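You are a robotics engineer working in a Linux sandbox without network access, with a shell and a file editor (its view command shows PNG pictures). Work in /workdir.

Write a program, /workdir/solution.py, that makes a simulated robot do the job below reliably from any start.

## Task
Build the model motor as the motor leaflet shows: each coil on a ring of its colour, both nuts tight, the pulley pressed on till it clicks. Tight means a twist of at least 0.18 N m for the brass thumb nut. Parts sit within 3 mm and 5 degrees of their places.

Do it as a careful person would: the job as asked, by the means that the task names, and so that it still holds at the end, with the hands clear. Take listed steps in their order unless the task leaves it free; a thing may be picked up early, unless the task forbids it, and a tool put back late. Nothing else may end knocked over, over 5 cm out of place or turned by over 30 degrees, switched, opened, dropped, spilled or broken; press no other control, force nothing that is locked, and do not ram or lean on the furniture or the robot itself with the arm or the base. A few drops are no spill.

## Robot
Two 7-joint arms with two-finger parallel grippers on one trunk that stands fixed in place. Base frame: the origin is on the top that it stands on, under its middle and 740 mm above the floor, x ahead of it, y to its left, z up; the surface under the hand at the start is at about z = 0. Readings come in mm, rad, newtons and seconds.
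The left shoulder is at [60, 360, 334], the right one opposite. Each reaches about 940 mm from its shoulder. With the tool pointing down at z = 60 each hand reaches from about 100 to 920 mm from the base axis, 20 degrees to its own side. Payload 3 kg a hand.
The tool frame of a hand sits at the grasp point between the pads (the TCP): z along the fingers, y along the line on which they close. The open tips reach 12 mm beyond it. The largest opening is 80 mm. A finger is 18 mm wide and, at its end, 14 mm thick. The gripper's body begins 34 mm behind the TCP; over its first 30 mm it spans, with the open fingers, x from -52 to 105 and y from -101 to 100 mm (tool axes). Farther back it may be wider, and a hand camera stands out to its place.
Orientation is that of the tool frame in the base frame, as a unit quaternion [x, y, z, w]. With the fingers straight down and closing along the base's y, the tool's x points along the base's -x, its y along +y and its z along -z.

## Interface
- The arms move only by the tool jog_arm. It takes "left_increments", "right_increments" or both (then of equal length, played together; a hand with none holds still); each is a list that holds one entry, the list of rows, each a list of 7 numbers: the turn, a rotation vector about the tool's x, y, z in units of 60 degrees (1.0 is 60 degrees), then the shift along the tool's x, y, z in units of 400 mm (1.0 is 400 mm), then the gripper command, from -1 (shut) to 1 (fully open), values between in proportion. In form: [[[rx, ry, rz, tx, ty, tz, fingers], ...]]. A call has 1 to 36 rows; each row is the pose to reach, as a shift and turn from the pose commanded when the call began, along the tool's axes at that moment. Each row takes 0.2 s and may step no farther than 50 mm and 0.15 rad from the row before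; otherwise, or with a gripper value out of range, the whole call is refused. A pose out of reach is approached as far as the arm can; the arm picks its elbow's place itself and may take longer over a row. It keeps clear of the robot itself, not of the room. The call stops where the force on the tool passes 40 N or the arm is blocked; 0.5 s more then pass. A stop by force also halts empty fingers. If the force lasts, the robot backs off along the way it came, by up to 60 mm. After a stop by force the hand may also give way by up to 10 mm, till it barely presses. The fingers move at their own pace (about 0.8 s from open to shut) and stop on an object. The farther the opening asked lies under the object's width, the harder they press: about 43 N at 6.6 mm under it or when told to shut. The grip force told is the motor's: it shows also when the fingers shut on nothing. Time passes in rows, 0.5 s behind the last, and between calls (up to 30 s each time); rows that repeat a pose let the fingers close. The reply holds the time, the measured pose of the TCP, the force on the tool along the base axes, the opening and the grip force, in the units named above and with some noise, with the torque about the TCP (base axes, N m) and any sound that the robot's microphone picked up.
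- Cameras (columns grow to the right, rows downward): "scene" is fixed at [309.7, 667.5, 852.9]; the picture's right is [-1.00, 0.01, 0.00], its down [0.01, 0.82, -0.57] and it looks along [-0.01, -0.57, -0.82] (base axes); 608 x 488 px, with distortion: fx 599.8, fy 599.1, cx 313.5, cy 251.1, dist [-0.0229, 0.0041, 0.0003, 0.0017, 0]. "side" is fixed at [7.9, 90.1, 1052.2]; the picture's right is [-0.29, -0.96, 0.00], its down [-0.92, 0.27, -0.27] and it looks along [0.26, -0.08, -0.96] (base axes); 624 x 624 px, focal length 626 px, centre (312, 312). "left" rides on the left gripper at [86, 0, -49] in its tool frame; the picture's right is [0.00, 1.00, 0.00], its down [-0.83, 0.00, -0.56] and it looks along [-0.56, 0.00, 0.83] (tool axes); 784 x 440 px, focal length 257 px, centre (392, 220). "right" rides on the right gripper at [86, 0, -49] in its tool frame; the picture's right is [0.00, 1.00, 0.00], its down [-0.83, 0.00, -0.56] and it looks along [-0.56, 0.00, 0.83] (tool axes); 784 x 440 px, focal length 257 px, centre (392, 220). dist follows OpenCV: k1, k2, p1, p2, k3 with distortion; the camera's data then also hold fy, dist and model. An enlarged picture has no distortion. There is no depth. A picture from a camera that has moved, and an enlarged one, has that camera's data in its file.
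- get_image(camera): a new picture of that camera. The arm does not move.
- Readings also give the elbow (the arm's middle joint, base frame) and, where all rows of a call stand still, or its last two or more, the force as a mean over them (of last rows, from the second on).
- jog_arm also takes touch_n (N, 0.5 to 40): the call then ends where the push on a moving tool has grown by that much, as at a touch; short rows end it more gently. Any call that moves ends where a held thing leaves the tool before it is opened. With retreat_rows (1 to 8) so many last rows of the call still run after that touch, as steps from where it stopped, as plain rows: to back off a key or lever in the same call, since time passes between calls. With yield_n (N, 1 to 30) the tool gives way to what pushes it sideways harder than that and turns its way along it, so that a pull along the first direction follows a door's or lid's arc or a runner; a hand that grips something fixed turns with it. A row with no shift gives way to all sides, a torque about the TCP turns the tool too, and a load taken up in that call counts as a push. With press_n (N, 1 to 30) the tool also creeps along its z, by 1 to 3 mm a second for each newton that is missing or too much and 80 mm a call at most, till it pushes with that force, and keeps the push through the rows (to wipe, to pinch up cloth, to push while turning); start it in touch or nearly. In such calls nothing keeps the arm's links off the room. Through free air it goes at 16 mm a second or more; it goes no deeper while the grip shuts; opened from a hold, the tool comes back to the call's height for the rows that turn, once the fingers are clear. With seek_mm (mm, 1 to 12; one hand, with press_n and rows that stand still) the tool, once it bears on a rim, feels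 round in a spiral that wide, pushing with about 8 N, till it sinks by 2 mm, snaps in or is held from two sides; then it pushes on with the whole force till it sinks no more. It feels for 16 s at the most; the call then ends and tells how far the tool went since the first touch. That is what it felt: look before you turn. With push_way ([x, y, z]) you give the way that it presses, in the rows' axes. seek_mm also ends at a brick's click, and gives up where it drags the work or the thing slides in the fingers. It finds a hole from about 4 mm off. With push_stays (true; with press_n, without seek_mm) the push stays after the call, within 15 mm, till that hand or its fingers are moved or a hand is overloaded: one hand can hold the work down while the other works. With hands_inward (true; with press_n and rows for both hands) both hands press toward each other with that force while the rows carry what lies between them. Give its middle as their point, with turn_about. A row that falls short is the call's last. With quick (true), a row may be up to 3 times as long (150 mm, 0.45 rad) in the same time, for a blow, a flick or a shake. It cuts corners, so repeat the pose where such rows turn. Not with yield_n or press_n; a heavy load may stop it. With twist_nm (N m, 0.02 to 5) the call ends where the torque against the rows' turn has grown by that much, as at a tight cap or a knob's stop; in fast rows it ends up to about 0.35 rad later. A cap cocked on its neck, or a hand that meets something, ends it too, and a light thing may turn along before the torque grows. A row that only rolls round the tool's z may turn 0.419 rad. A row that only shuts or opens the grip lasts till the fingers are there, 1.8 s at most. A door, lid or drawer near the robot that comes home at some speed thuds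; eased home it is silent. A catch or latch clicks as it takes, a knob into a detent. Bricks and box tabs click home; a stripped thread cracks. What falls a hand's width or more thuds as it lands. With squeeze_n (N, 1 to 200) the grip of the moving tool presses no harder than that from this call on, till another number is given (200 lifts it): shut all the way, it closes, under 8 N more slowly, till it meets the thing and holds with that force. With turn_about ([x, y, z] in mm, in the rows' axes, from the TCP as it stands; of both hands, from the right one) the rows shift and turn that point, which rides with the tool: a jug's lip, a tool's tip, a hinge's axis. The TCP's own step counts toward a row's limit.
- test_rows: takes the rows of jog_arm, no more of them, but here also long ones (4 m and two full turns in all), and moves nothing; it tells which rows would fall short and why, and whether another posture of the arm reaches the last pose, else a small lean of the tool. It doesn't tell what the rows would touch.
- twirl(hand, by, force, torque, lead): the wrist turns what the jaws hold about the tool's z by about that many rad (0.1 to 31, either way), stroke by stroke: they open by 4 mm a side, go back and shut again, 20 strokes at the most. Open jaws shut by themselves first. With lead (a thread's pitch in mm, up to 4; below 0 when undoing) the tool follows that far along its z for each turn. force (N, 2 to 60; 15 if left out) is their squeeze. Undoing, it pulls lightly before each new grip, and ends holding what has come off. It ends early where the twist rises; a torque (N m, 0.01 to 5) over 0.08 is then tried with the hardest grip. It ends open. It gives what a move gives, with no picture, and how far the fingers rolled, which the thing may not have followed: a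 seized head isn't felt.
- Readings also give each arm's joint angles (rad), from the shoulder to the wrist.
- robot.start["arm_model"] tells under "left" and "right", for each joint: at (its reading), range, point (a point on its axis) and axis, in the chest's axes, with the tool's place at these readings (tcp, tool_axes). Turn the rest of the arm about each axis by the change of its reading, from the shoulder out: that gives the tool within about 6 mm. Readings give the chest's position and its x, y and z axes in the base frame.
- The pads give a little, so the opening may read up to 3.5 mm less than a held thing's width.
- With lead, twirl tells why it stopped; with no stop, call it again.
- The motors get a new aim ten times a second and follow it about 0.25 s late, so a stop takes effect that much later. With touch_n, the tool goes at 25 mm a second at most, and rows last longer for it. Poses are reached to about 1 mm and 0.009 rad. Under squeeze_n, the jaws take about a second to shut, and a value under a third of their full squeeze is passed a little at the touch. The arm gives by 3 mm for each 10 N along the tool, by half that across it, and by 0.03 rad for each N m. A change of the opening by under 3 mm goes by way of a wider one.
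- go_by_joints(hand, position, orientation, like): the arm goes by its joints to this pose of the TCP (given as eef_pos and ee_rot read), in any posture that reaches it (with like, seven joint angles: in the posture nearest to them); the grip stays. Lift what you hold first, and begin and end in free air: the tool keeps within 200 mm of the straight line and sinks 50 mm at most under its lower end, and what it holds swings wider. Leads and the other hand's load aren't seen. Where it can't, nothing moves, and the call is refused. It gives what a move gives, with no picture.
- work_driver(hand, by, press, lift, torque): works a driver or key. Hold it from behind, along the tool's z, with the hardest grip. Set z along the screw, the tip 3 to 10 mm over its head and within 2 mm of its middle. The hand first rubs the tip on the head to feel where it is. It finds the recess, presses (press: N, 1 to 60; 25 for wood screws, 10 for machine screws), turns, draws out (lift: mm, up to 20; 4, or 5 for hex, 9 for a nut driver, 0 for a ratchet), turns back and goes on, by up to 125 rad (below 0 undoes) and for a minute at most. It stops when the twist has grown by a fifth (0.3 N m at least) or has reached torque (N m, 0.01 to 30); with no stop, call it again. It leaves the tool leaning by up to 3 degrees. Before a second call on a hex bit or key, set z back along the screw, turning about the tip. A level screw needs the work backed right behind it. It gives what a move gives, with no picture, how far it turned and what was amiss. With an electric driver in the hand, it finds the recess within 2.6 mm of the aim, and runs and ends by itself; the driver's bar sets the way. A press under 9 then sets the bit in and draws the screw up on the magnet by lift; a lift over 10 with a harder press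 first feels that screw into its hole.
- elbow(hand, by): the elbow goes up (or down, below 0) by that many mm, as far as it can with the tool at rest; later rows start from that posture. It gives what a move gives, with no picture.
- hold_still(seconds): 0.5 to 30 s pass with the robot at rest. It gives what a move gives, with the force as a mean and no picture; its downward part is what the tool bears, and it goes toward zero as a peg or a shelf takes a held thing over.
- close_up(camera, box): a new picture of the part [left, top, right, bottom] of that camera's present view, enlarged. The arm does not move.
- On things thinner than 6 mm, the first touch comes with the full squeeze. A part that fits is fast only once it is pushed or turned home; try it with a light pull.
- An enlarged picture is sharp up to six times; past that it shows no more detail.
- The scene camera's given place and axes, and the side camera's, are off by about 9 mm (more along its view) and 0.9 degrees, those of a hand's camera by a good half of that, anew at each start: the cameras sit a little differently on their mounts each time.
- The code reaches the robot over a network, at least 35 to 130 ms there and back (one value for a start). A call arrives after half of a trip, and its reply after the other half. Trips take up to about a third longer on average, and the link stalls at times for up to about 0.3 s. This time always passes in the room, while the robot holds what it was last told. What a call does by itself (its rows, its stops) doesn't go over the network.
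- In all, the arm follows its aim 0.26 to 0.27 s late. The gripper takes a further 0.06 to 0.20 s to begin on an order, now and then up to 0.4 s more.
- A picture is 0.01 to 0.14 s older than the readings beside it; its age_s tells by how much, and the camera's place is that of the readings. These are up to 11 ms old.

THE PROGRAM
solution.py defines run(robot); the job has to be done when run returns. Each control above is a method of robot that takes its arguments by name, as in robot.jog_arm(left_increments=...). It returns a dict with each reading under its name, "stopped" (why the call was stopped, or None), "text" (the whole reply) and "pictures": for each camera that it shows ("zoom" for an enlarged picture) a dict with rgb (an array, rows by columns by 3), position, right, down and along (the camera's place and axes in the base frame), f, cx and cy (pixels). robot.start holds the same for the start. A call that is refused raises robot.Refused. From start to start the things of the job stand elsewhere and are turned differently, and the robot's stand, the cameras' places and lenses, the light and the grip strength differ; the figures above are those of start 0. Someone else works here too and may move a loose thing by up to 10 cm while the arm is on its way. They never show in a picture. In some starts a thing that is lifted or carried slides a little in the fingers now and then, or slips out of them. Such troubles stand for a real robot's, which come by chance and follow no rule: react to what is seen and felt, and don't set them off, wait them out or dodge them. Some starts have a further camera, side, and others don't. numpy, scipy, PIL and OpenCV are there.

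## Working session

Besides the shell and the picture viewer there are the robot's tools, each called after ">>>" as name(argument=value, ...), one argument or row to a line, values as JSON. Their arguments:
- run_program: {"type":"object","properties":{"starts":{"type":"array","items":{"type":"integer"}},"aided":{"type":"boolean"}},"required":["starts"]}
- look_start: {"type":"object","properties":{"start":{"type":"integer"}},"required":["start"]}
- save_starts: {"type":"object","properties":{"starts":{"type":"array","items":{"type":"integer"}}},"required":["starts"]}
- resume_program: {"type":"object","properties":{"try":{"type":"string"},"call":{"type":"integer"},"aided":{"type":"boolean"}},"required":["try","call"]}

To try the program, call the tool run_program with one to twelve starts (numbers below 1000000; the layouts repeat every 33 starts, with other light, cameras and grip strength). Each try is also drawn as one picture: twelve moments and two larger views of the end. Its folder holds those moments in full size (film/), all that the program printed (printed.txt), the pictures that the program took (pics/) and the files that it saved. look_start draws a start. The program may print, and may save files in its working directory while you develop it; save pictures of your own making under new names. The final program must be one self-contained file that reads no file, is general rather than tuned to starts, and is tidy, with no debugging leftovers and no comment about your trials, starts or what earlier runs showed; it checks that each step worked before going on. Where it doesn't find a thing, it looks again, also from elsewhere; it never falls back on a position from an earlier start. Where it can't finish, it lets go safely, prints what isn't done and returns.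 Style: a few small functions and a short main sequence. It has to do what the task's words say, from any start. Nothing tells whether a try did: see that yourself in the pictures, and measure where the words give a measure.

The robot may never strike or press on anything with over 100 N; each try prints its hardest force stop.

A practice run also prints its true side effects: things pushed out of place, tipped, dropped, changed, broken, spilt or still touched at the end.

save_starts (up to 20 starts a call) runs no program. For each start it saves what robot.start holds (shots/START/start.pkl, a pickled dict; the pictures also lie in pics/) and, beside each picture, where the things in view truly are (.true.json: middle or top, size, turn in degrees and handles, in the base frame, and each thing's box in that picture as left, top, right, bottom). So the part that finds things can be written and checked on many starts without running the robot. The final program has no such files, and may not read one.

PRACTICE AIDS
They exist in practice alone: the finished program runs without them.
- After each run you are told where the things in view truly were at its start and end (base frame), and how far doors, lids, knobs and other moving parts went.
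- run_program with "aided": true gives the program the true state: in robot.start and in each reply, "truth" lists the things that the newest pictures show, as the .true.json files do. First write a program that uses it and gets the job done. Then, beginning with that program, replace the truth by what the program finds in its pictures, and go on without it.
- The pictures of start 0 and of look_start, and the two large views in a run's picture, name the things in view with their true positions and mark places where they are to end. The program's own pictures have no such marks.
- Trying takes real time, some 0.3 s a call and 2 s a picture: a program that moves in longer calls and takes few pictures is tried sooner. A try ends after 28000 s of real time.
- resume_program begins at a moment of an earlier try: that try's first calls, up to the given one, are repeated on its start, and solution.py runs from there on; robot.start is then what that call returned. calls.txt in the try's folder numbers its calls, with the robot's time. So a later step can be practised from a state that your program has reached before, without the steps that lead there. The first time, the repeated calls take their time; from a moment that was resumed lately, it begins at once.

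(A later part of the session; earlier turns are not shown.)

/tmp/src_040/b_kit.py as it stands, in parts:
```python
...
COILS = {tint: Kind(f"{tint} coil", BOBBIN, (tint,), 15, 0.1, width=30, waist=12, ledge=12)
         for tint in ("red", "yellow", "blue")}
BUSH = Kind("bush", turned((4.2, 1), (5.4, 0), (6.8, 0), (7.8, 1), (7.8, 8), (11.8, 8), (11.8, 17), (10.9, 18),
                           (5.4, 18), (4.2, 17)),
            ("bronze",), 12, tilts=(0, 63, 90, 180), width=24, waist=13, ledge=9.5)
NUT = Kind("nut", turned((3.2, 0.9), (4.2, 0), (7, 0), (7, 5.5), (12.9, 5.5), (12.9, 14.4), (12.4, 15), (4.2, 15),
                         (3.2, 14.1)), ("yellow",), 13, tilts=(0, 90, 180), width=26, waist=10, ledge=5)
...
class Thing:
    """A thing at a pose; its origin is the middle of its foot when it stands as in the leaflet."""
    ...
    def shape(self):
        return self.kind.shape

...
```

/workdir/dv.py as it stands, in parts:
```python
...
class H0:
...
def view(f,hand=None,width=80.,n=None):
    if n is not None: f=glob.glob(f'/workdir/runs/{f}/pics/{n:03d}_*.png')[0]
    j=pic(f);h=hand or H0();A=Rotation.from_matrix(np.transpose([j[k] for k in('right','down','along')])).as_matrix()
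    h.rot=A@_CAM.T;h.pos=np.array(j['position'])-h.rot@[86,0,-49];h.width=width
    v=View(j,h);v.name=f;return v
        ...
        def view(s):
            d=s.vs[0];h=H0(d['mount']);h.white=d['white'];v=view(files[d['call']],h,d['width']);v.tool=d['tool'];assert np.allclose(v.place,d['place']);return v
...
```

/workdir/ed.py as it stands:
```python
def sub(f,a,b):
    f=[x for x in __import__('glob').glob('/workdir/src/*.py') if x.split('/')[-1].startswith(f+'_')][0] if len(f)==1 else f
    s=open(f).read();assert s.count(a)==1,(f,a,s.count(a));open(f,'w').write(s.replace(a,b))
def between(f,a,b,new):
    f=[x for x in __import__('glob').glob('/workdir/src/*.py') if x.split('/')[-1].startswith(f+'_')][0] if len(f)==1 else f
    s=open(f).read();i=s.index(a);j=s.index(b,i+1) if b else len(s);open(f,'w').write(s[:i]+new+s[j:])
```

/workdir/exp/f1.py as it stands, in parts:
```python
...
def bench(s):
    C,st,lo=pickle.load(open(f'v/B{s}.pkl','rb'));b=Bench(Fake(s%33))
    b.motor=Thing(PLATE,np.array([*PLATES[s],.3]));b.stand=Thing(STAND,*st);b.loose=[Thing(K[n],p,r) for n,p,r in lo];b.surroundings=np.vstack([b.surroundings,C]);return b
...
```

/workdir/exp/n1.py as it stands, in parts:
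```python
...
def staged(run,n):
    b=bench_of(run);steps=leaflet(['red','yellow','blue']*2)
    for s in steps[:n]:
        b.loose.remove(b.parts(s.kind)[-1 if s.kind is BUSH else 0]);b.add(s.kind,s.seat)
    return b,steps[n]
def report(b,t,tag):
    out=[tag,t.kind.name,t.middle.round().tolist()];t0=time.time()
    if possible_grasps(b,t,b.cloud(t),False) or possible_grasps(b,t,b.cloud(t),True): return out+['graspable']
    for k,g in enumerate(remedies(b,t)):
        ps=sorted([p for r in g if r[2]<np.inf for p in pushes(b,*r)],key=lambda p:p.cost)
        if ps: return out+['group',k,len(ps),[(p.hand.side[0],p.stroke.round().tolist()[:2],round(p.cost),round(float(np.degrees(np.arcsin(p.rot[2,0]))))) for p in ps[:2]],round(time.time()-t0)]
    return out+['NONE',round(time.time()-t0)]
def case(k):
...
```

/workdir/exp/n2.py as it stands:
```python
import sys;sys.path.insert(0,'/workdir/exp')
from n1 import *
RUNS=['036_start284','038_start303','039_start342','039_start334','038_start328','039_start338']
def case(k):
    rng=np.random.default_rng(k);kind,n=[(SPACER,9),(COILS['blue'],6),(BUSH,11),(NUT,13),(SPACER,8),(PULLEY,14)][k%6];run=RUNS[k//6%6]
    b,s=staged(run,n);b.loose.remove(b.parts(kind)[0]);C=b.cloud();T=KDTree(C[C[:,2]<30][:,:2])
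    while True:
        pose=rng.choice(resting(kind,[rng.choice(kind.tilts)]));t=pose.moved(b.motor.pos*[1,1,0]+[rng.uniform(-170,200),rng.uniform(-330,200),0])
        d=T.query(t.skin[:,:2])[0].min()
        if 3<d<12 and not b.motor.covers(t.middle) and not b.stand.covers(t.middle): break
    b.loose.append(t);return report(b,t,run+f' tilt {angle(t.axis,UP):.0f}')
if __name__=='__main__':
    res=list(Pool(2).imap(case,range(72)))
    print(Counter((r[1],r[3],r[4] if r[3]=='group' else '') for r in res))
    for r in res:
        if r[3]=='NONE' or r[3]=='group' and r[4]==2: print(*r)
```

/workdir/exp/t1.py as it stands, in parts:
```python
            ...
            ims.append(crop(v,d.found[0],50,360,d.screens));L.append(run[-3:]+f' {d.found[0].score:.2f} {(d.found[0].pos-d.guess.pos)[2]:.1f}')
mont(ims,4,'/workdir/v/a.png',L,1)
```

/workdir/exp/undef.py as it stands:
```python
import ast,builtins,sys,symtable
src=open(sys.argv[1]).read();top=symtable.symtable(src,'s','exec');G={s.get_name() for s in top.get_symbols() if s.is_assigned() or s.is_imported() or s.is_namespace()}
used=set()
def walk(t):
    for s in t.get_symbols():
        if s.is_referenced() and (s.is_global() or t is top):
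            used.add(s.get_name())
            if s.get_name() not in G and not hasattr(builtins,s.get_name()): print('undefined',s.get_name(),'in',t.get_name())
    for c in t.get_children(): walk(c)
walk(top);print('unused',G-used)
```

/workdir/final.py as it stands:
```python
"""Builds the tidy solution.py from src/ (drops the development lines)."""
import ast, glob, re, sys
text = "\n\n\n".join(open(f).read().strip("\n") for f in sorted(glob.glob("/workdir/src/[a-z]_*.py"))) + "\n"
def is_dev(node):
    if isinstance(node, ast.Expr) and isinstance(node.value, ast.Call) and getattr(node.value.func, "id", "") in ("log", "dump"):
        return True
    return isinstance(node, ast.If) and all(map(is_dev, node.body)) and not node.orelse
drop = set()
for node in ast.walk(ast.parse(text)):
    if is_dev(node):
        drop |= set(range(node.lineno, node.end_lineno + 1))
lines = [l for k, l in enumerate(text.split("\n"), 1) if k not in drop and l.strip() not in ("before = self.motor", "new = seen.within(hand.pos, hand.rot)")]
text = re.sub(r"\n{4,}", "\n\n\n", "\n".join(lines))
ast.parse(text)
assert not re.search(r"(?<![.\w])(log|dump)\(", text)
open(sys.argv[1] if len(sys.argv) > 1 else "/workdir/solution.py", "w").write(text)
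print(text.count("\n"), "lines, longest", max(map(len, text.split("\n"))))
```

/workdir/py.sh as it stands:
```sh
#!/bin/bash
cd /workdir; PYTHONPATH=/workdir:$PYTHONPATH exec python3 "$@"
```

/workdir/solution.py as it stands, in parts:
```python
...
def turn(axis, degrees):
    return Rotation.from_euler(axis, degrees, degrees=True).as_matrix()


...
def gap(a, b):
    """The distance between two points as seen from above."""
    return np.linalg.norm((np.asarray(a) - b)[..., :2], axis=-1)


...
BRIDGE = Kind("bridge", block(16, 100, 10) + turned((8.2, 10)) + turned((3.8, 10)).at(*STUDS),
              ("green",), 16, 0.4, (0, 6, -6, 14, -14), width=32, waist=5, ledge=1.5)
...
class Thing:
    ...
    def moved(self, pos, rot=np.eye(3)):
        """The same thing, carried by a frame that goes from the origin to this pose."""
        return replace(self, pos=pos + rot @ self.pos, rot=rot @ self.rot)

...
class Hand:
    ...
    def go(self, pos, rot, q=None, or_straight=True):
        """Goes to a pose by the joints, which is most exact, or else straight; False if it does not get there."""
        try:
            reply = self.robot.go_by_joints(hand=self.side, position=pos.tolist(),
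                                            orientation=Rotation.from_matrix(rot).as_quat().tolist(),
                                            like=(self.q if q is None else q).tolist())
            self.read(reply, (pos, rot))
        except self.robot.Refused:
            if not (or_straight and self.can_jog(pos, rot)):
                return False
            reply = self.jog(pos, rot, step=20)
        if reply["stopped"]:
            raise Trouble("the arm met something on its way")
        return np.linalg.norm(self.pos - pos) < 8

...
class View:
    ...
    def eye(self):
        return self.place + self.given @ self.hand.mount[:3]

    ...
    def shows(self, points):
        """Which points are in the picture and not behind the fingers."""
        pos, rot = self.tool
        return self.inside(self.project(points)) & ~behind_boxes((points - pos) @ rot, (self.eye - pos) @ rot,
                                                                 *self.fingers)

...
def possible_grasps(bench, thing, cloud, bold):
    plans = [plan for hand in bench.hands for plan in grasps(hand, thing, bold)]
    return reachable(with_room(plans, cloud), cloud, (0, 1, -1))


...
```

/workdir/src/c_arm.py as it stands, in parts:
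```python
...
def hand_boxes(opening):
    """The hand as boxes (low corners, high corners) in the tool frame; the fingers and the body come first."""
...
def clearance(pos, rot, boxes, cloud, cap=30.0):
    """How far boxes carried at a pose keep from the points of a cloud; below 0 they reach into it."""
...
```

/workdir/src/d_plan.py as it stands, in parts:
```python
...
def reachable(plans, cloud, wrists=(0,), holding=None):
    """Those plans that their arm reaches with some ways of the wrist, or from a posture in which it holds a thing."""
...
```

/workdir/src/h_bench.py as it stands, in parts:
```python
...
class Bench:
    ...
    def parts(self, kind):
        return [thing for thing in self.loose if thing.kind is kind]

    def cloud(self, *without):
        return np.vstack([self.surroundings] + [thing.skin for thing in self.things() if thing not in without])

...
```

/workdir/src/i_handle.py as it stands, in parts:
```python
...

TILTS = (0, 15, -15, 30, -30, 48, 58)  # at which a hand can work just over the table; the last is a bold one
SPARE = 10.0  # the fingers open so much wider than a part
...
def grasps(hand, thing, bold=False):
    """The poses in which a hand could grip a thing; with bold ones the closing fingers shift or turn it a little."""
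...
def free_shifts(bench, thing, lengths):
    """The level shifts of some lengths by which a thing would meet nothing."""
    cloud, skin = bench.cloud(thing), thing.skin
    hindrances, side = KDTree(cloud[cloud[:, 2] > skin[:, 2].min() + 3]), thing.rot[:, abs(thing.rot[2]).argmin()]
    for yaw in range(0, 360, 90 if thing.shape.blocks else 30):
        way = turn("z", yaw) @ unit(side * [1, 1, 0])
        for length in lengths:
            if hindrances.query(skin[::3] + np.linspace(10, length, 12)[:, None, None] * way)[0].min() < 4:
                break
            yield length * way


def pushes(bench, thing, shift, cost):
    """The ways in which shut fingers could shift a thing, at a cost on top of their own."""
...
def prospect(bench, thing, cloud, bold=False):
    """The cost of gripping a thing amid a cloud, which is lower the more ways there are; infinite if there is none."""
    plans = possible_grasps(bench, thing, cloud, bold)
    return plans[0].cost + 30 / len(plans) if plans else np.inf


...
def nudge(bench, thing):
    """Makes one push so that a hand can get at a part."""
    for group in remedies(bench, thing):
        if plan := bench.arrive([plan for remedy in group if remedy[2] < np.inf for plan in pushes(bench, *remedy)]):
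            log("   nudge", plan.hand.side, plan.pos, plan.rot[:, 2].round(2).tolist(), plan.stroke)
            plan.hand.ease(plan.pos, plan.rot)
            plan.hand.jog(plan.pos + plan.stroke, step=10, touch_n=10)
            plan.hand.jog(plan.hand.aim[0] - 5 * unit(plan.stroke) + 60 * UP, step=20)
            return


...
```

```bash
cd /workdir && cat > /tmp/x.py <<'EOF'
from ed import *
sub('i','''    """The level shifts of some lengths by which a thing would meet nothing."""
''','''    """The level shifts of some lengths by which a thing would meet nothing, or only slide along what it touches."""
''')
sub('i','''    for yaw in range(0, 360, 90 if thing.shape.blocks else 30):
''','''    least = np.clip(hindrances.query(skin)[0].min() - 2, 0.3, 4)
    for yaw in range(0, 360, 90 if thing.shape.blocks else 30):
''')
sub('i','* way)[0].min() < 4:','* way)[0].min() < least:')
sub('exp/n2.py','if 3<d<12','if 1<d<8')
EOF
./py.sh /tmp/x.py; export OMP_NUM_THREADS=1 OPENBLAS_NUM_THREADS=1; timeout 200 ./py.sh exp/n1.py; timeout 350 ./py.sh exp/n2.py
```

```text
614 spacer [477.0, -121.0, 8.0] group 2 36 [('l', [-8.0, -240.0], 43, -15), ('r', [-8.0, -240.0], 43, -15)] 2
L5 bush [199.0, -354.0, 12.0] group 1 110 [('l', [40.0, -6.0], 32, 15), ('l', [40.0, -6.0], 32, -15)] 4
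038_start303 bridge [440.0, 203.0, 5.0] group 0 114 [('r', [-9.0, 180.0], 36, 15), ('l', [-9.0, 180.0], 36, 15)] 2
038_start328 bridge [442.0, 71.0, 5.0] group 0 28 [('r', [-24.0, 128.0], 43, 0), ('l', [-24.0, 128.0], 43, 0)] 1
037_start265 bridge [457.0, 197.0, 5.0] group 0 168 [('l', [12.0, 129.0], 35, 15), ('r', [12.0, 129.0], 35, 15)] 3
037_start267 bridge [450.0, 169.0, 5.0] group 0 8 [('r', [-21.0, 179.0], 55, 0), ('l', [-21.0, 179.0], 55, 0)] 1
Counter({('spacer', 'graspable', ''): 18, ('pulley', 'graspable', ''): 11, ('blue coil', 'graspable', ''): 10, ('nut', 'graspable', ''): 10, ('bush', 'graspable', ''): 5, ('bush', 'NONE', ''): 5, ('spacer', 'group', 0): 3, ('bush', 'group', 2): 2, ('blue coil', 'NONE', ''): 2, ('nut', 'NONE', ''): 2, ('spacer', 'group', 2): 2, ('spacer', 'NONE', ''): 1, ('pulley', 'NONE', ''): 1})
039_start342 tilt 180 bush [463.0, -61.0, 9.0] group 2 4 [('l', [0.0, 240.0], 84, 30), ('l', [0.0, 190.0], 84, 30)] 10
039_start334 tilt 90 bush [510.0, 169.0, 12.0] NONE 3
038_start328 tilt 0 blue coil [437.0, -235.0, 12.0] NONE 5
038_start328 tilt 0 bush [502.0, -24.0, 9.0] NONE 12
038_start328 tilt 0 spacer [510.0, 177.0, 30.0] NONE 33
036_start284 tilt 180 bush [504.0, -15.0, 9.0] NONE 9
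036_start284 tilt 0 nut [507.0, 121.0, 8.0] NONE 19
036_start284 tilt 0 pulley [507.0, 192.0, 8.0] NONE 31
038_start303 tilt 63 bush [492.0, 191.0, 11.0] group 2 4 [('r', [13.0, -48.0], 194, -15), ('l', [13.0, -48.0], 196, -15)] 5
039_start342 tilt 180 bush [489.0, -215.0, 9.0] NONE 9
039_start334 tilt 90 spacer [490.0, 52.0, 8.0] group 2 12 [('l', [-36.0, 135.0], 158, 30), ('r', [-36.0, 135.0], 159, 30)] 2
039_start334 tilt 0 blue coil [505.0, 113.0, 12.0] NONE 16
039_start334 tilt 63 bush [151.0, 321.0, 11.0] NONE 5
039_start334 tilt 180 nut [507.0, 62.0, 8.0] NONE 14
039_start334 tilt 90 spacer [497.0, 24.0, 8.0] group 2 2 [('l', [13.0, -48.0], 184, 30), ('r', [13.0, -48.0], 189, 30)] 3
```

```bash
cd /workdir && cp src/i_handle.py /tmp/i_before_tilt.py && sed -i 's/^TILTS = (0, 15, -15, 30, -30, 48, 58)/TILTS = (0, 15, -15, 30, -30, 39, 48, 58)/' src/i_handle.py && export OMP_NUM_THREADS=1 OPENBLAS_NUM_THREADS=1; timeout 400 ./py.sh exp/n2.py
```

```text
Counter({('spacer', 'graspable', ''): 18, ('pulley', 'graspable', ''): 11, ('blue coil', 'graspable', ''): 10, ('nut', 'graspable', ''): 10, ('bush', 'graspable', ''): 6, ('bush', 'NONE', ''): 4, ('spacer', 'group', 0): 3, ('bush', 'group', 2): 2, ('blue coil', 'NONE', ''): 2, ('nut', 'NONE', ''): 2, ('spacer', 'group', 2): 2, ('spacer', 'NONE', ''): 1, ('pulley', 'NONE', ''): 1})
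039_start342 tilt 180 bush [463.0, -61.0, 9.0] group 2 4 [('l', [0.0, 240.0], 84, 30), ('l', [0.0, 190.0], 84, 30)] 12
039_start334 tilt 90 bush [510.0, 169.0, 12.0] NONE 3
038_start328 tilt 0 blue coil [437.0, -235.0, 12.0] NONE 6
038_start328 tilt 0 bush [502.0, -24.0, 9.0] NONE 15
038_start328 tilt 0 spacer [510.0, 177.0, 30.0] NONE 40
036_start284 tilt 0 nut [507.0, 121.0, 8.0] NONE 23
036_start284 tilt 0 pulley [507.0, 192.0, 8.0] NONE 36
038_start303 tilt 63 bush [492.0, 191.0, 11.0] group 2 11 [('r', [-49.0, 184.0], 98, 39), ('l', [-49.0, 184.0], 105, 39)] 6
039_start342 tilt 180 bush [489.0, -215.0, 9.0] NONE 10
039_start334 tilt 90 spacer [490.0, 52.0, 8.0] group 2 16 [('l', [-36.0, 135.0], 158, 30), ('r', [-36.0, 135.0], 159, 30)] 2
039_start334 tilt 0 blue coil [505.0, 113.0, 12.0] NONE 18
039_start334 tilt 63 bush [151.0, 321.0, 11.0] NONE 6
039_start334 tilt 180 nut [507.0, 62.0, 8.0] NONE 15
039_start334 tilt 90 spacer [497.0, 24.0, 8.0] group 2 4 [('l', [13.0, -48.0], 184, 30), ('r', [13.0, -48.0], 189, 30)] 4
```

```bash
cd /workdir && cp /tmp/i_before_tilt.py src/i_handle.py && cat > /tmp/y.py <<'EOF'
import sys;sys.path.insert(0,'/workdir/exp')
from n1 import *
for run,n,kind,xy in (('036_start284',13,NUT,(507,121)),('039_start334',6,COILS['blue'],(505,113)),('038_start328',11,BUSH,(502,-24))):
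    b,s=staged(run,n);b.loose.remove(b.parts(kind)[0]);t=Thing(kind,np.array([*xy,0.]));b.loose.append(t);C=b.cloud(t)
    S=b.surroundings;r=S[(abs(S[:,1]-xy[1])<=4)&(S[:,0]>450)&(S[:,0]<620)];print(run,kind.name,[(int(x),int(r[r[:,0]==x,2].max())) for x in np.unique(r[:,0])])
    gs=grasps(b.hands[0],t,True);rooms=[min(clearance(p,g.rot,hand_boxes(g.opening),C) for p in (g.pos,g.over)) for g in gs]
    for k in np.argsort(rooms)[::-1][:3]: g=gs[k];print('  grasp room',round(rooms[k],1),'tilt',round(np.degrees(np.arcsin(g.rot[2,0]))),'cam',g.rot[:2,0],'open',g.opening,'reach',len(reachable([g,replace(g,hand=b.hands[1])],C,(0,1,-1))))
    print('  ',[(sh[:2].round().tolist(),len(pushes(b,t,sh,0))) for sh in free_shifts(b,t,(40,130,230))])
EOF
./py.sh /tmp/y.py
```

```text
036_start284 nut [(516, 31), (524, 50), (532, 62), (540, 62), (548, 62), (556, 108), (564, 121), (572, 129), (580, 137), (588, 162), (596, 178), (604, 234), (612, 245)]
  grasp room -2.8 tilt 48 cam [ 0.63 -0.23] open 60 reach 1
  grasp room -3.0 tilt 48 cam [0.58 0.33] open 72 reach 4
  grasp room -3.1 tilt 48 cam [0.63 0.23] open 60 reach 2
   [([40.0, 0.0], 0), ([130.0, 0.0], 0), ([230.0, 0.0], 0), ([35.0, 20.0], 0), ([113.0, 65.0], 0), ([199.0, 115.0], 0), ([20.0, 35.0], 0), ([65.0, 113.0], 0), ([115.0, 199.0], 0), ([0.0, 40.0], 0), ([0.0, 130.0], 0), ([0.0, 230.0], 0), ([-20.0, 35.0], 0), ([-65.0, 113.0], 0), ([-115.0, 199.0], 0), ([-35.0, 20.0], 0), ([-113.0, 65.0], 0), ([-199.0, 115.0], 0), ([-40.0, 0.0], 0), ([-130.0, 0.0], 0), ([-230.0, 0.0], 0), ([-35.0, -20.0], 0), ([-113.0, -65.0], 0), ([-199.0, -115.0], 0), ([-20.0, -35.0], 0), ([-65.0, -113.0], 0), ([-115.0, -199.0], 0), ([-0.0, -40.0], 0), ([-0.0, -130.0], 0), ([-0.0, -230.0], 0), ([20.0, -35.0], 0), ([65.0, -113.0], 0), ([115.0, -199.0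], 0), ([35.0, -20.0], 0), ([113.0, -65.0], 0), ([199.0, -115.0], 0)]
039_start334 blue coil [(508, 24), (516, 31), (524, 50), (532, 67), (540, 73), (548, 93), (556, 107), (564, 124), (572, 140), (580, 151), (588, 164), (596, 180), (604, 231), (612, 246)]
  grasp room -0.7 tilt 48 cam [ 0.66 -0.12] open 64 reach 2
  grasp room -1.7 tilt 58 cam [ 0.52 -0.09] open 76 reach 2
  grasp room -1.8 tilt 58 cam [ 0.52 -0.09] open 64 reach 2
   [([-40.0, 0.0], 0), ([-35.0, -20.0], 0), ([-113.0, -65.0], 0), ([-0.0, -40.0], 0), ([-0.0, -130.0], 0), ([-0.0, -230.0], 0), ([35.0, -20.0], 0), ([113.0, -65.0], 0), ([199.0, -115.0], 0)]
038_start328 bush [(516, 52), (524, 52), (596, 231), (604, 244), (612, 259)]
  grasp room -1.1 tilt 30 cam [0.85 0.15] open 58 reach 5
  grasp room -1.3 tilt 48 cam [ 0.63 -0.23] open 58 reach 3
  grasp room -1.3 tilt 48 cam [ 0.63 -0.23] open 44 reach 3
   [([0.0, 40.0], 0), ([0.0, 130.0], 0), ([0.0, 230.0], 0), ([-20.0, 35.0], 0), ([-65.0, 113.0], 0), ([-115.0, 199.0], 0), ([-35.0, 20.0], 0), ([-113.0, 65.0], 0), ([-199.0, 115.0], 0), ([-40.0, 0.0], 0), ([-130.0, 0.0], 0), ([-230.0, 0.0], 0), ([-35.0, -20.0], 0), ([-113.0, -65.0], 0), ([-199.0, -115.0], 0), ([-20.0, -35.0], 0), ([-65.0, -113.0], 0), ([-115.0, -199.0], 0)]
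```

```bash
cd /workdir && cat > /tmp/x.py <<'EOF'
from ed import *
sub('i','''    """Makes one push so that a hand can get at a part."""
''','''    """Makes one push so that a hand can get at a part; failing that, trims the map, which is generous, beside it."""
''')
sub('i','''step=20)
            return
''','''step=20)
            return
    bench.surroundings = bench.surroundings[KDTree(thing.skin).query(bench.surroundings)[0] > 22]
''')
sub('exp/n1.py',"    return out+['NONE'","""    b.surroundings = b.surroundings[KDTree(t.skin).query(b.surroundings)[0] > 22]
    g=possible_grasps(b,t,b.cloud(t),False) or possible_grasps(b,t,b.cloud(t),True)
    if g: return out+['trimmed']
    return out+['NONE'""")
EOF
./py.sh /tmp/x.py; export OMP_NUM_THREADS=1 OPENBLAS_NUM_THREADS=1; timeout 400 ./py.sh exp/n2.py | grep -v group.2.[0-9]; python3 final.py && python3 exp/undef.py solution.py
```

```text
Counter({('spacer', 'graspable', ''): 18, ('pulley', 'graspable', ''): 11, ('blue coil', 'graspable', ''): 10, ('nut', 'graspable', ''): 10, ('bush', 'graspable', ''): 5, ('bush', 'NONE', ''): 4, ('spacer', 'group', 0): 3, ('bush', 'group', 2): 2, ('spacer', 'group', 2): 2, ('blue coil', 'NONE', ''): 1, ('bush', 'trimmed', ''): 1, ('spacer', 'trimmed', ''): 1, ('nut', 'NONE', ''): 1, ('pulley', 'trimmed', ''): 1, ('blue coil', 'trimmed', ''): 1, ('nut', 'trimmed', ''): 1})
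039_start334 tilt 90 bush [510.0, 169.0, 12.0] NONE 3
038_start328 tilt 0 blue coil [437.0, -235.0, 12.0] NONE 6
036_start284 tilt 180 bush [504.0, -15.0, 9.0] NONE 9
036_start284 tilt 0 nut [507.0, 121.0, 8.0] NONE 16
039_start342 tilt 180 bush [489.0, -215.0, 9.0] NONE 7
039_start334 tilt 63 bush [151.0, 321.0, 11.0] NONE 5
1739 lines, longest 120
unused {'run'}
```

>>> run_program(
  starts=[700,722,744,765,793,812],
)

```text
start 700: the program ran to its end; ended at 933 s after 712 calls; force stops 0; side effects: none; picture: runs/041_start700/film.png
truly, at the start (base frame, mm): red coil middle [210.0, 267.0, 12.0], turned 141.0 degrees; yellow coil middle [97.0, -31.0, 12.0], turned 18.0 degrees; blue coil middle [336.0, 149.0, 12.0], turned 15.0 degrees; red coil middle [279.0, 83.0, 12.0], turned -42.0 degrees; yellow coil middle [40.0, 145.0, 12.0], turned 153.0 degrees; blue coil middle [179.0, -65.0, 12.0], turned 56.0 degrees; spacer tube middle [279.0, -420.0, 50.0], turned -88.0 degrees; spacer tube middle [391.0, -280.0, 50.0], turned -88.0 degrees; bronze bush middle [369.0, -471.0, 12.0], turned -176.0 degrees; magnet rotor middle [373.0, -376.0, 56.0], turned -88.0 degrees; bearing bridge middle [442.0, 148.0, 5.0], turned -91.0 degrees; bronze bush middle [196.0, -240.0, 9.0], turned -69.0 degrees; brass thumb nut middle [216.0, 107.0, 8.0], turned 152.0 degrees; brass thumb nut middle [299.0, 217.0, 8.0], turned 180.0 degrees; belt pulley middle [129.0, 42.0, 8.0], turned 151.0 degrees; motor leaflet middle [593.0, -40.0, 133.0], turned -93.0 degrees
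truly, at the end (base frame, mm): red coil middle [337.0, -108.0, 32.0], turned -160.0 degrees; yellow coil middle [272.0, -69.0, 32.0], turned 48.0 degrees; blue coil middle [337.0, -32.0, 32.0], turned -31.0 degrees; red coil middle [294.0, -32.0, 32.0], turned 2.0 degrees; yellow coil middle [359.0, -71.0, 32.0], turned 107.0 degrees; blue coil middle [292.0, -107.0, 32.0], turned 59.0 degrees; spacer tube middle [314.0, -155.0, 50.0], turned 163.0 degrees; spacer tube middle [316.0, 16.0, 50.0], turned -28.0 degrees; bronze bush middle [316.0, -70.0, 91.0], turned 91.0 degrees; magnet rotor middle [316.0, -70.0, 66.0], turned -74.0 degrees; bearing bridge middle [316.0, -70.0, 85.0], turned -90.0 degrees; bronze bush middle [316.0, -70.0, 21.0], turned -137.0 degrees; brass thumb nut middle [314.0, -156.0, 97.0], turned 94.0 degrees; brass thumb nut middle [316.0, 16.0, 97.0], turned 140.0 degrees; belt pulley middle [316.0, -70.0, 114.0], turned 136.0 degrees; blue knurled nut middle [175.0, -854.0, 91.0], turned -90.0 degrees
The motor is built.

start 722: the program ran to its end; ended at 1572 s after 1274 calls; force stops 0; side effects: none; picture: runs/041_start722/film.png
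truly, at the start (base frame, mm): red coil middle [105.0, 42.0, 12.0], turned -10.0 degrees; yellow coil middle [98.0, 156.0, 12.0], turned 177.0 degrees; blue coil middle [191.0, 306.0, 12.0], turned -120.0 degrees; red coil middle [254.0, 145.0, 12.0], turned 53.0 degrees; yellow coil middle [178.0, 193.0, 12.0], turned 98.0 degrees; blue coil middle [-13.0, 179.0, 12.0], turned 18.0 degrees; spacer tube middle [253.0, -349.0, 50.0], turned -75.0 degrees; spacer tube middle [331.0, -187.0, 50.0], turned -75.0 degrees; bronze bush middle [310.0, 125.0, 9.0], turned -70.0 degrees; magnet rotor middle [24.0, -183.0, 52.0], turned -27.0 degrees; bearing bridge middle [368.0, 252.0, 5.0], turned -84.0 degrees; bronze bush middle [129.0, -39.0, 9.0], turned -52.0 degrees; brass thumb nut middle [571.0, 217.0, 8.0], turned -25.0 degrees; brass thumb nut middle [150.0, 103.0, 8.0], turned 82.0 degrees; belt pulley middle [278.0, 270.0, 8.0], turned -52.0 degrees; dynamo trainer load dial middle [803.0, 220.0, 103.0], turned to 0.0 degrees (shut 0.0, open 100.0)
truly, at the end (base frame, mm): red coil middle [287.0, -58.0, 32.0], turned -25.0 degrees; yellow coil middle [221.0, -21.0, 32.0], turned 118.0 degrees; blue coil middle [287.0, 17.0, 32.0], turned -90.0 degrees; red coil middle [243.0, 17.0, 32.0], turned 39.0 degrees; yellow coil middle [309.0, -21.0, 32.0], turned 8.0 degrees; blue coil middle [243.0, -58.0, 32.0], turned 167.0 degrees; spacer tube middle [265.0, -106.0, 50.0], turned -109.0 degrees; spacer tube middle [265.0, 66.0, 50.0], turned -105.0 degrees; bronze bush middle [265.0, -21.0, 91.0], turned -163.0 degrees; magnet rotor middle [264.0, -21.0, 66.0], turned 17.0 degrees; bearing bridge middle [265.0, -21.0, 85.0], turned -90.0 degrees; bronze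 bush middle [265.0, -21.0, 21.0], turned -81.0 degrees; brass thumb nut middle [265.0, -107.0, 97.0], turned 107.0 degrees; brass thumb nut middle [265.0, 65.0, 97.0], turned 71.0 degrees; belt pulley middle [264.0, -21.0, 114.0], turned -67.0 degrees; blue knurled nut middle [125.0, -804.0, 91.0], turned -90.0 degrees
truly, parts that move: dynamo trainer load dial turns from 0 (shut) to 100 (open) degrees: 0 at the start, 0 to 0 on the way, 0 at the end; press lever turns from 0 (shut) to 90 (open) degrees: -0 at the start, -0 to -0 on the way, -0 at the end
putting on the nut, attempt 1: it slipped out of the fingers
putting on the nut, attempt 2: it is not on its seat
putting on the nut, attempt 3: it slipped out of the fingers
putting on the nut, attempt 4: it slipped out of the fingers
putting on the nut, attempt 5: the hand did not get all the way
The motor is built.

start 744: the program ran to its end; ended at 1898 s after 1204 calls; force stops 0; side effects: none; picture: runs/041_start744/film.png
truly, at the start (base frame, mm): red coil middle [294.0, 33.0, 12.0], turned -132.0 degrees; yellow coil middle [376.0, -13.0, 12.0], turned -78.0 degrees; blue coil middle [441.0, -45.0, 12.0], turned 168.0 degrees; red coil middle [174.0, -16.0, 12.0], turned -120.0 degrees; yellow coil middle [92.0, 173.0, 12.0], turned 18.0 degrees; blue coil middle [359.0, 95.0, 12.0], turned -110.0 degrees; spacer tube middle [278.0, -485.0, 50.0], turned -102.0 degrees; spacer tube middle [421.0, -375.0, 50.0], turned -102.0 degrees; bronze bush middle [430.0, -295.0, 9.0], turned 133.0 degrees; magnet rotor middle [380.0, -465.0, 56.0], turned -102.0 degrees; bearing bridge middle [374.0, 187.0, 5.0], turned -9.0 degrees; bronze bush middle [195.0, -254.0, 9.0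], turned -175.0 degrees; brass thumb nut middle [200.0, -70.0, 8.0], turned 81.0 degrees; brass thumb nut middle [240.0, 8.0, 8.0], turned 150.0 degrees; belt pulley middle [467.0, 106.0, 8.0], turned -169.0 degrees; motor leaflet middle [602.0, -175.0, 133.0], turned -94.0 degrees
truly, at the end (base frame, mm): red coil middle [291.0, -131.0, 32.0], turned -55.0 degrees; yellow coil middle [357.0, -169.0, 32.0], turned -138.0 degrees; blue coil middle [404.0, 32.0, 12.0], turned 135.0 degrees; red coil middle [336.0, -207.0, 32.0], turned -134.0 degrees; yellow coil middle [270.0, -169.0, 32.0], turned 92.0 degrees; blue coil middle [350.0, -104.0, 35.0], turned 150.0 degrees; spacer tube middle [278.0, -485.0, 50.0], turned -102.0 degrees; spacer tube middle [421.0, -375.0, 50.0], turned -102.0 degrees; bronze bush middle [314.0, -169.0, 21.0], turned 118.0 degrees; magnet rotor middle [380.0, -465.0, 56.0], turned -102.0 degrees; bearing bridge middle [374.0, 187.0, 5.0], turned -9.0 degrees; bronze bush middle [195.0, -254.0, 9.0], turned -175.0 degrees; brass thumb nut middle [200.0, -70.0, 8.0], turned 81.0 degrees; brass thumb nut middle [240.0, 8.0, 8.0], turned 150.0 degrees; belt pulley middle [467.0, 106.0, 8.0], turned -169.0 degrees; blue knurled nut middle [175.0, -954.0, 91.0], turned -90.0 degrees
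putting on the bush, attempt 1: it is no longer where it was
putting on the blue coil, attempt 1: it slipped out of the fingers
putting on the blue coil, attempt 2: it slipped out of the fingers
putting on the blue coil, attempt 3: it slipped out of the fingers
putting on the blue coil, attempt 4: it does not go on
putting on the blue coil, attempt 5: it does not go on
putting on the blue coil, attempt 6: it does not go on
putting on the blue coil, attempt 7: it does not go on
putting on the blue coil, attempt 8: it does not go on
Stopped: putting on the blue coil did not work. Not on the motor: rotor, bridge, pulley, blue coil, nut, spacer, blue coil, bush, nut, spacer.

start 765: the program ran to its end; ended at 1001 s after 830 calls; force stops 0; side effects: none; picture: runs/041_start765/film.png
truly, at the start (base frame, mm): red coil middle [156.0, 248.0, 12.0], turned 73.0 degrees; yellow coil middle [142.0, 103.0, 12.0], turned -164.0 degrees; blue coil middle [211.0, 370.0, 12.0], turned -65.0 degrees; red coil middle [216.0, 198.0, 12.0], turned -132.0 degrees; yellow coil middle [304.0, 204.0, 12.0], turned -179.0 degrees; blue coil middle [343.0, 391.0, 12.0], turned 57.0 degrees; spacer tube middle [265.0, -256.0, 50.0], turned -112.0 degrees; spacer tube middle [425.0, -175.0, 50.0], turned -112.0 degrees; bronze bush middle [196.0, -268.0, 9.0], turned 64.0 degrees; magnet rotor middle [382.0, -349.0, 52.0], turned -100.0 degrees; bearing bridge middle [441.0, 204.0, 5.0], turned -87.0 degrees; bronze bush middle [267.0, -144.0, 9.0], turned 151.0 degrees; brass thumb nut middle [454.0, 25.0, 8.0], turned 14.0 degrees; brass thumb nut middle [444.0, -40.0, 8.0], turned -141.0 degrees; belt pulley middle [353.0, 322.0, 8.0], turned -18.0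 degrees; motor leaflet middle [592.0, 85.0, 133.0], turned -90.0 degrees
truly, at the end (base frame, mm): red coil middle [337.0, -7.0, 32.0], turned -167.0 degrees; yellow coil middle [271.0, 31.0, 32.0], turned 166.0 degrees; blue coil middle [293.0, -7.0, 32.0], turned 126.0 degrees; red coil middle [293.0, 69.0, 32.0], turned -133.0 degrees; blue coil middle [337.0, 69.0, 32.0], turned 147.0 degrees; spacer tube middle [315.0, -55.0, 50.0], turned -52.0 degrees; spacer tube middle [315.0, 117.0, 50.0], turned -53.0 degrees; bronze bush middle [315.0, 31.0, 21.0], turned -25.0 degrees; magnet rotor middle [315.0, 31.0, 66.0], turned -42.0 degrees; bearing bridge middle [315.0, 31.0, 85.0], turned -90.0 degrees; bronze bush middle [315.0, 31.0, 91.0], turned 1.0 degrees; brass thumb nut middle [315.0, 117.0, 97.0], turned 4.0 degrees; brass thumb nut middle [315.0, -55.0, 97.0], turned 107.0 degrees; belt pulley middle [315.0, 31.0, 114.0], turned -48.0 degrees; blue knurled nut middle [175.0, -754.0, 91.0], turned -90.0 degrees; blue knurled nut middle [175.0, -846.0, 91.0], turned -90.0 degrees
putting on the rotor, attempt 1: it is no longer where it was
putting on the bridge, attempt 1: no hand gets at it
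The motor is built.

start 793: the program ran to its end; ended at 1054 s after 1031 calls; force stops 0; side effects: none; picture: runs/041_start793/film.png
truly, at the start (base frame, mm): red coil middle [97.0, 182.0, 12.0], turned 55.0 degrees; yellow coil middle [288.0, 272.0, 12.0], turned 32.0 degrees; blue coil middle [149.0, 32.0, 12.0], turned -26.0 degrees; red coil middle [179.0, 242.0, 12.0], turned -52.0 degrees; yellow coil middle [287.0, 189.0, 12.0], turned 68.0 degrees; blue coil middle [253.0, 367.0, 12.0], turned -75.0 degrees; spacer tube middle [269.0, -302.0, 50.0], turned -105.0 degrees; spacer tube middle [417.0, -200.0, 50.0], turned -105.0 degrees; bronze bush middle [145.0, -193.0, 9.0], turned -179.0 degrees; magnet rotor middle [372.0, -288.0, 56.0], turned -105.0 degrees; bearing bridge middle [457.0, 197.0, 5.0], turned -95.0 degrees; bronze bush middle [299.0, -101.0, 9.0], turned -88.0 degrees; brass thumb nut middle [376.0, 168.0, 8.0], turned 170.0 degrees; brass thumb nut middle [533.0, 323.0, 8.0], turned -128.0 degrees; belt pulley middle [199.0, 156.0, 8.0], turned 7.0 degrees; rotor stand middle [348.0, -259.0, 17.0], turned -105.0 degrees
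truly, at the end (base frame, mm): red coil middle [293.0, 68.0, 32.0], turned 73.0 degrees; yellow coil middle [359.0, 30.0, 32.0], turned 32.0 degrees; blue coil middle [293.0, -8.0, 32.0], turned 151.0 degrees; red coil middle [337.0, -8.0, 32.0], turned -7.0 degrees; yellow coil middle [271.0, 30.0, 32.0], turned 38.0 degrees; blue coil middle [337.0, 68.0, 32.0], turned -45.0 degrees; spacer tube middle [315.0, -56.0, 50.0], turned -131.0 degrees; spacer tube middle [315.0, 117.0, 50.0], turned -37.0 degrees; bronze bush middle [315.0, 30.0, 21.0], turned 30.0 degrees; magnet rotor middle [315.0, 30.0, 66.0], turned -74.0 degrees; bearing bridge middle [440.0, 75.0, 5.0], turned -104.0 degrees; bronze bush middle [299.0, -101.0, 9.0], turned -88.0 degrees; brass thumb nut middle [376.0, 168.0, 8.0], turned 170.0 degrees; brass thumb nut middle [533.0, 323.0, 8.0], turned -128.0 degrees; belt pulley middle [199.0, 156.0, 8.0], turned 7.0 degrees; blue knurled nut middle [175.0, -754.0, 91.0], turned -90.0 degrees
putting on the blue coil, attempt 1: it slipped out of the fingers
putting on the bridge, attempt 1: it slipped out of the fingers
putting on the bridge, attempt 2: it slipped out of the fingers
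putting on the bridge, attempt 3: no hand gets at it
putting on the bridge, attempt 4: no hand gets at it
putting on the bridge, attempt 5: no hand gets at it
putting on the bridge, attempt 6: no hand gets at it
putting on the bridge, attempt 7: no hand gets at it
putting on the bridge, attempt 8: no hand gets at it
Stopped: putting on the bridge did not work. Not on the motor: bridge, pulley, nut, bush, nut.

start 812: the program ran to its end; ended at 959 s after 718 calls; force stops 0; side effects: none; picture: runs/041_start812/film.png
truly, at the start (base frame, mm): red coil middle [429.0, -7.0, 12.0], turned -94.0 degrees; yellow coil middle [438.0, 48.0, 12.0], turned 10.0 degrees; blue coil middle [162.0, 48.0, 12.0], turned 20.0 degrees; red coil middle [398.0, 236.0, 12.0], turned 5.0 degrees; yellow coil middle [221.0, 249.0, 12.0], turned 37.0 degrees; blue coil middle [203.0, 409.0, 12.0], turned 62.0 degrees; spacer tube middle [296.0, -271.0, 50.0], turned -88.0 degrees; spacer tube middle [409.0, -130.0, 50.0], turned -88.0 degrees; bronze bush middle [240.0, -125.0, 12.0], turned -83.0 degrees; magnet rotor middle [438.0, -346.0, 44.0], turned 21.0 degrees; bearing bridge middle [504.0, 407.0, 5.0], turned -113.0 degrees; bronze bush middle [295.0, -326.0, 9.0], turned 175.0 degrees; brass thumb nut middle [327.0, 187.0, 8.0], turned 23.0 degrees; brass thumb nut middle [241.0, 194.0, 8.0], turned 98.0 degrees; belt pulley middle [440.0, 117.0, 8.0], turned 163.0 degrees; motor leaflet middle [593.0, 35.0, 133.0], turned -93.0 degrees
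truly, at the end (base frame, mm): red coil middle [337.0, -9.0, 32.0], turned 175.0 degrees; yellow coil middle [359.0, 29.0, 32.0], turned -93.0 degrees; blue coil middle [337.0, 67.0, 32.0], turned -39.0 degrees; red coil middle [293.0, 67.0, 32.0], turned -73.0 degrees; yellow coil middle [271.0, 30.0, 32.0], turned -39.0 degrees; blue coil middle [293.0, -9.0, 32.0], turned -149.0 degrees; spacer tube middle [315.0, -57.0, 50.0], turned -9.0 degrees; spacer tube middle [315.0, 115.0, 50.0], turned -28.0 degrees; bronze bush middle [315.0, 29.0, 91.0], turned -93.0 degrees; magnet rotor middle [315.0, 29.0, 66.0], turned -29.0 degrees; bearing bridge middle [315.0, 30.0, 85.0], turned -90.0 degrees; bronze bush middle [315.0, 29.0, 21.0], turned -106.0 degrees; brass thumb nut middle [315.0, -57.0, 97.0], turned -28.0 degrees; brass thumb nut middle [316.0, 115.0, 97.0], turned 44.0 degrees; belt pulley middle [315.0, 29.0, 114.0], turned 13.0 degrees; blue knurled nut middle [175.0, -754.0, 91.0], turned -90.0 degrees
The motor is built.
```

```bash
cd /workdir; cp solution.py /tmp/final_041.py; cp -r src /tmp/src_041
cat > /tmp/y.py <<'EOF'
import sys;sys.path.insert(0,'/workdir/exp')
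from n1 import *
ims=[]
for r in ('041_start744','041_start793'):
    f=sorted(glob.glob(f'/workdir/runs/{r}/pics/*zoom*.png'),key=lambda f:int(os.path.basename(f).split('_')[0]))
    tgt=np.array([350,-104,35.]) if '744' in r else np.array([440,75,5.])
    vs=[view(x) for x in f[-30:]];vs=[v for v in vs if v.shows(tgt[None])[0] and v.eye[2]>400];v=min(vs,key=lambda v:gap(v.eye,tgt));ims.append(v.rgb[:,:,::-1].copy())
cv2.imwrite('/workdir/v/a.png',np.hstack(ims))
b,s=staged('037_start265',10);b.loose.remove(b.parts(BRIDGE)[0]);t=Thing(BRIDGE,np.array([440,75,0.]),turn('z',-14));b.loose.append(t)
for sh in free_shifts(b,t,(25,50,80,120,170,230,300)): print(sh,prospect(b,t.moved(sh),b.cloud(t)),len(pushes(b,t,sh,0)))
print(report(b,t,'793'))
EOF
OMP_NUM_THREADS=1 ./py.sh /tmp/y.py
```

```text
[24.26 -6.05  0.  ] inf 0
[ 6.05 24.26  0.  ] inf 40
[12.1  48.51  0.  ] inf 40
[19.35 77.62  0.  ] inf 24
[ 29.03 116.44   0.  ] inf 6
[ -6.05 -24.26   0.  ] inf 33
['793', 'bridge', [440.0, 75.0, 5.0], 'group', 2, 70, [('l', [34.0, 136.0], 168, 15), ('r', [34.0, 136.0], 168, 15)], 2]
```

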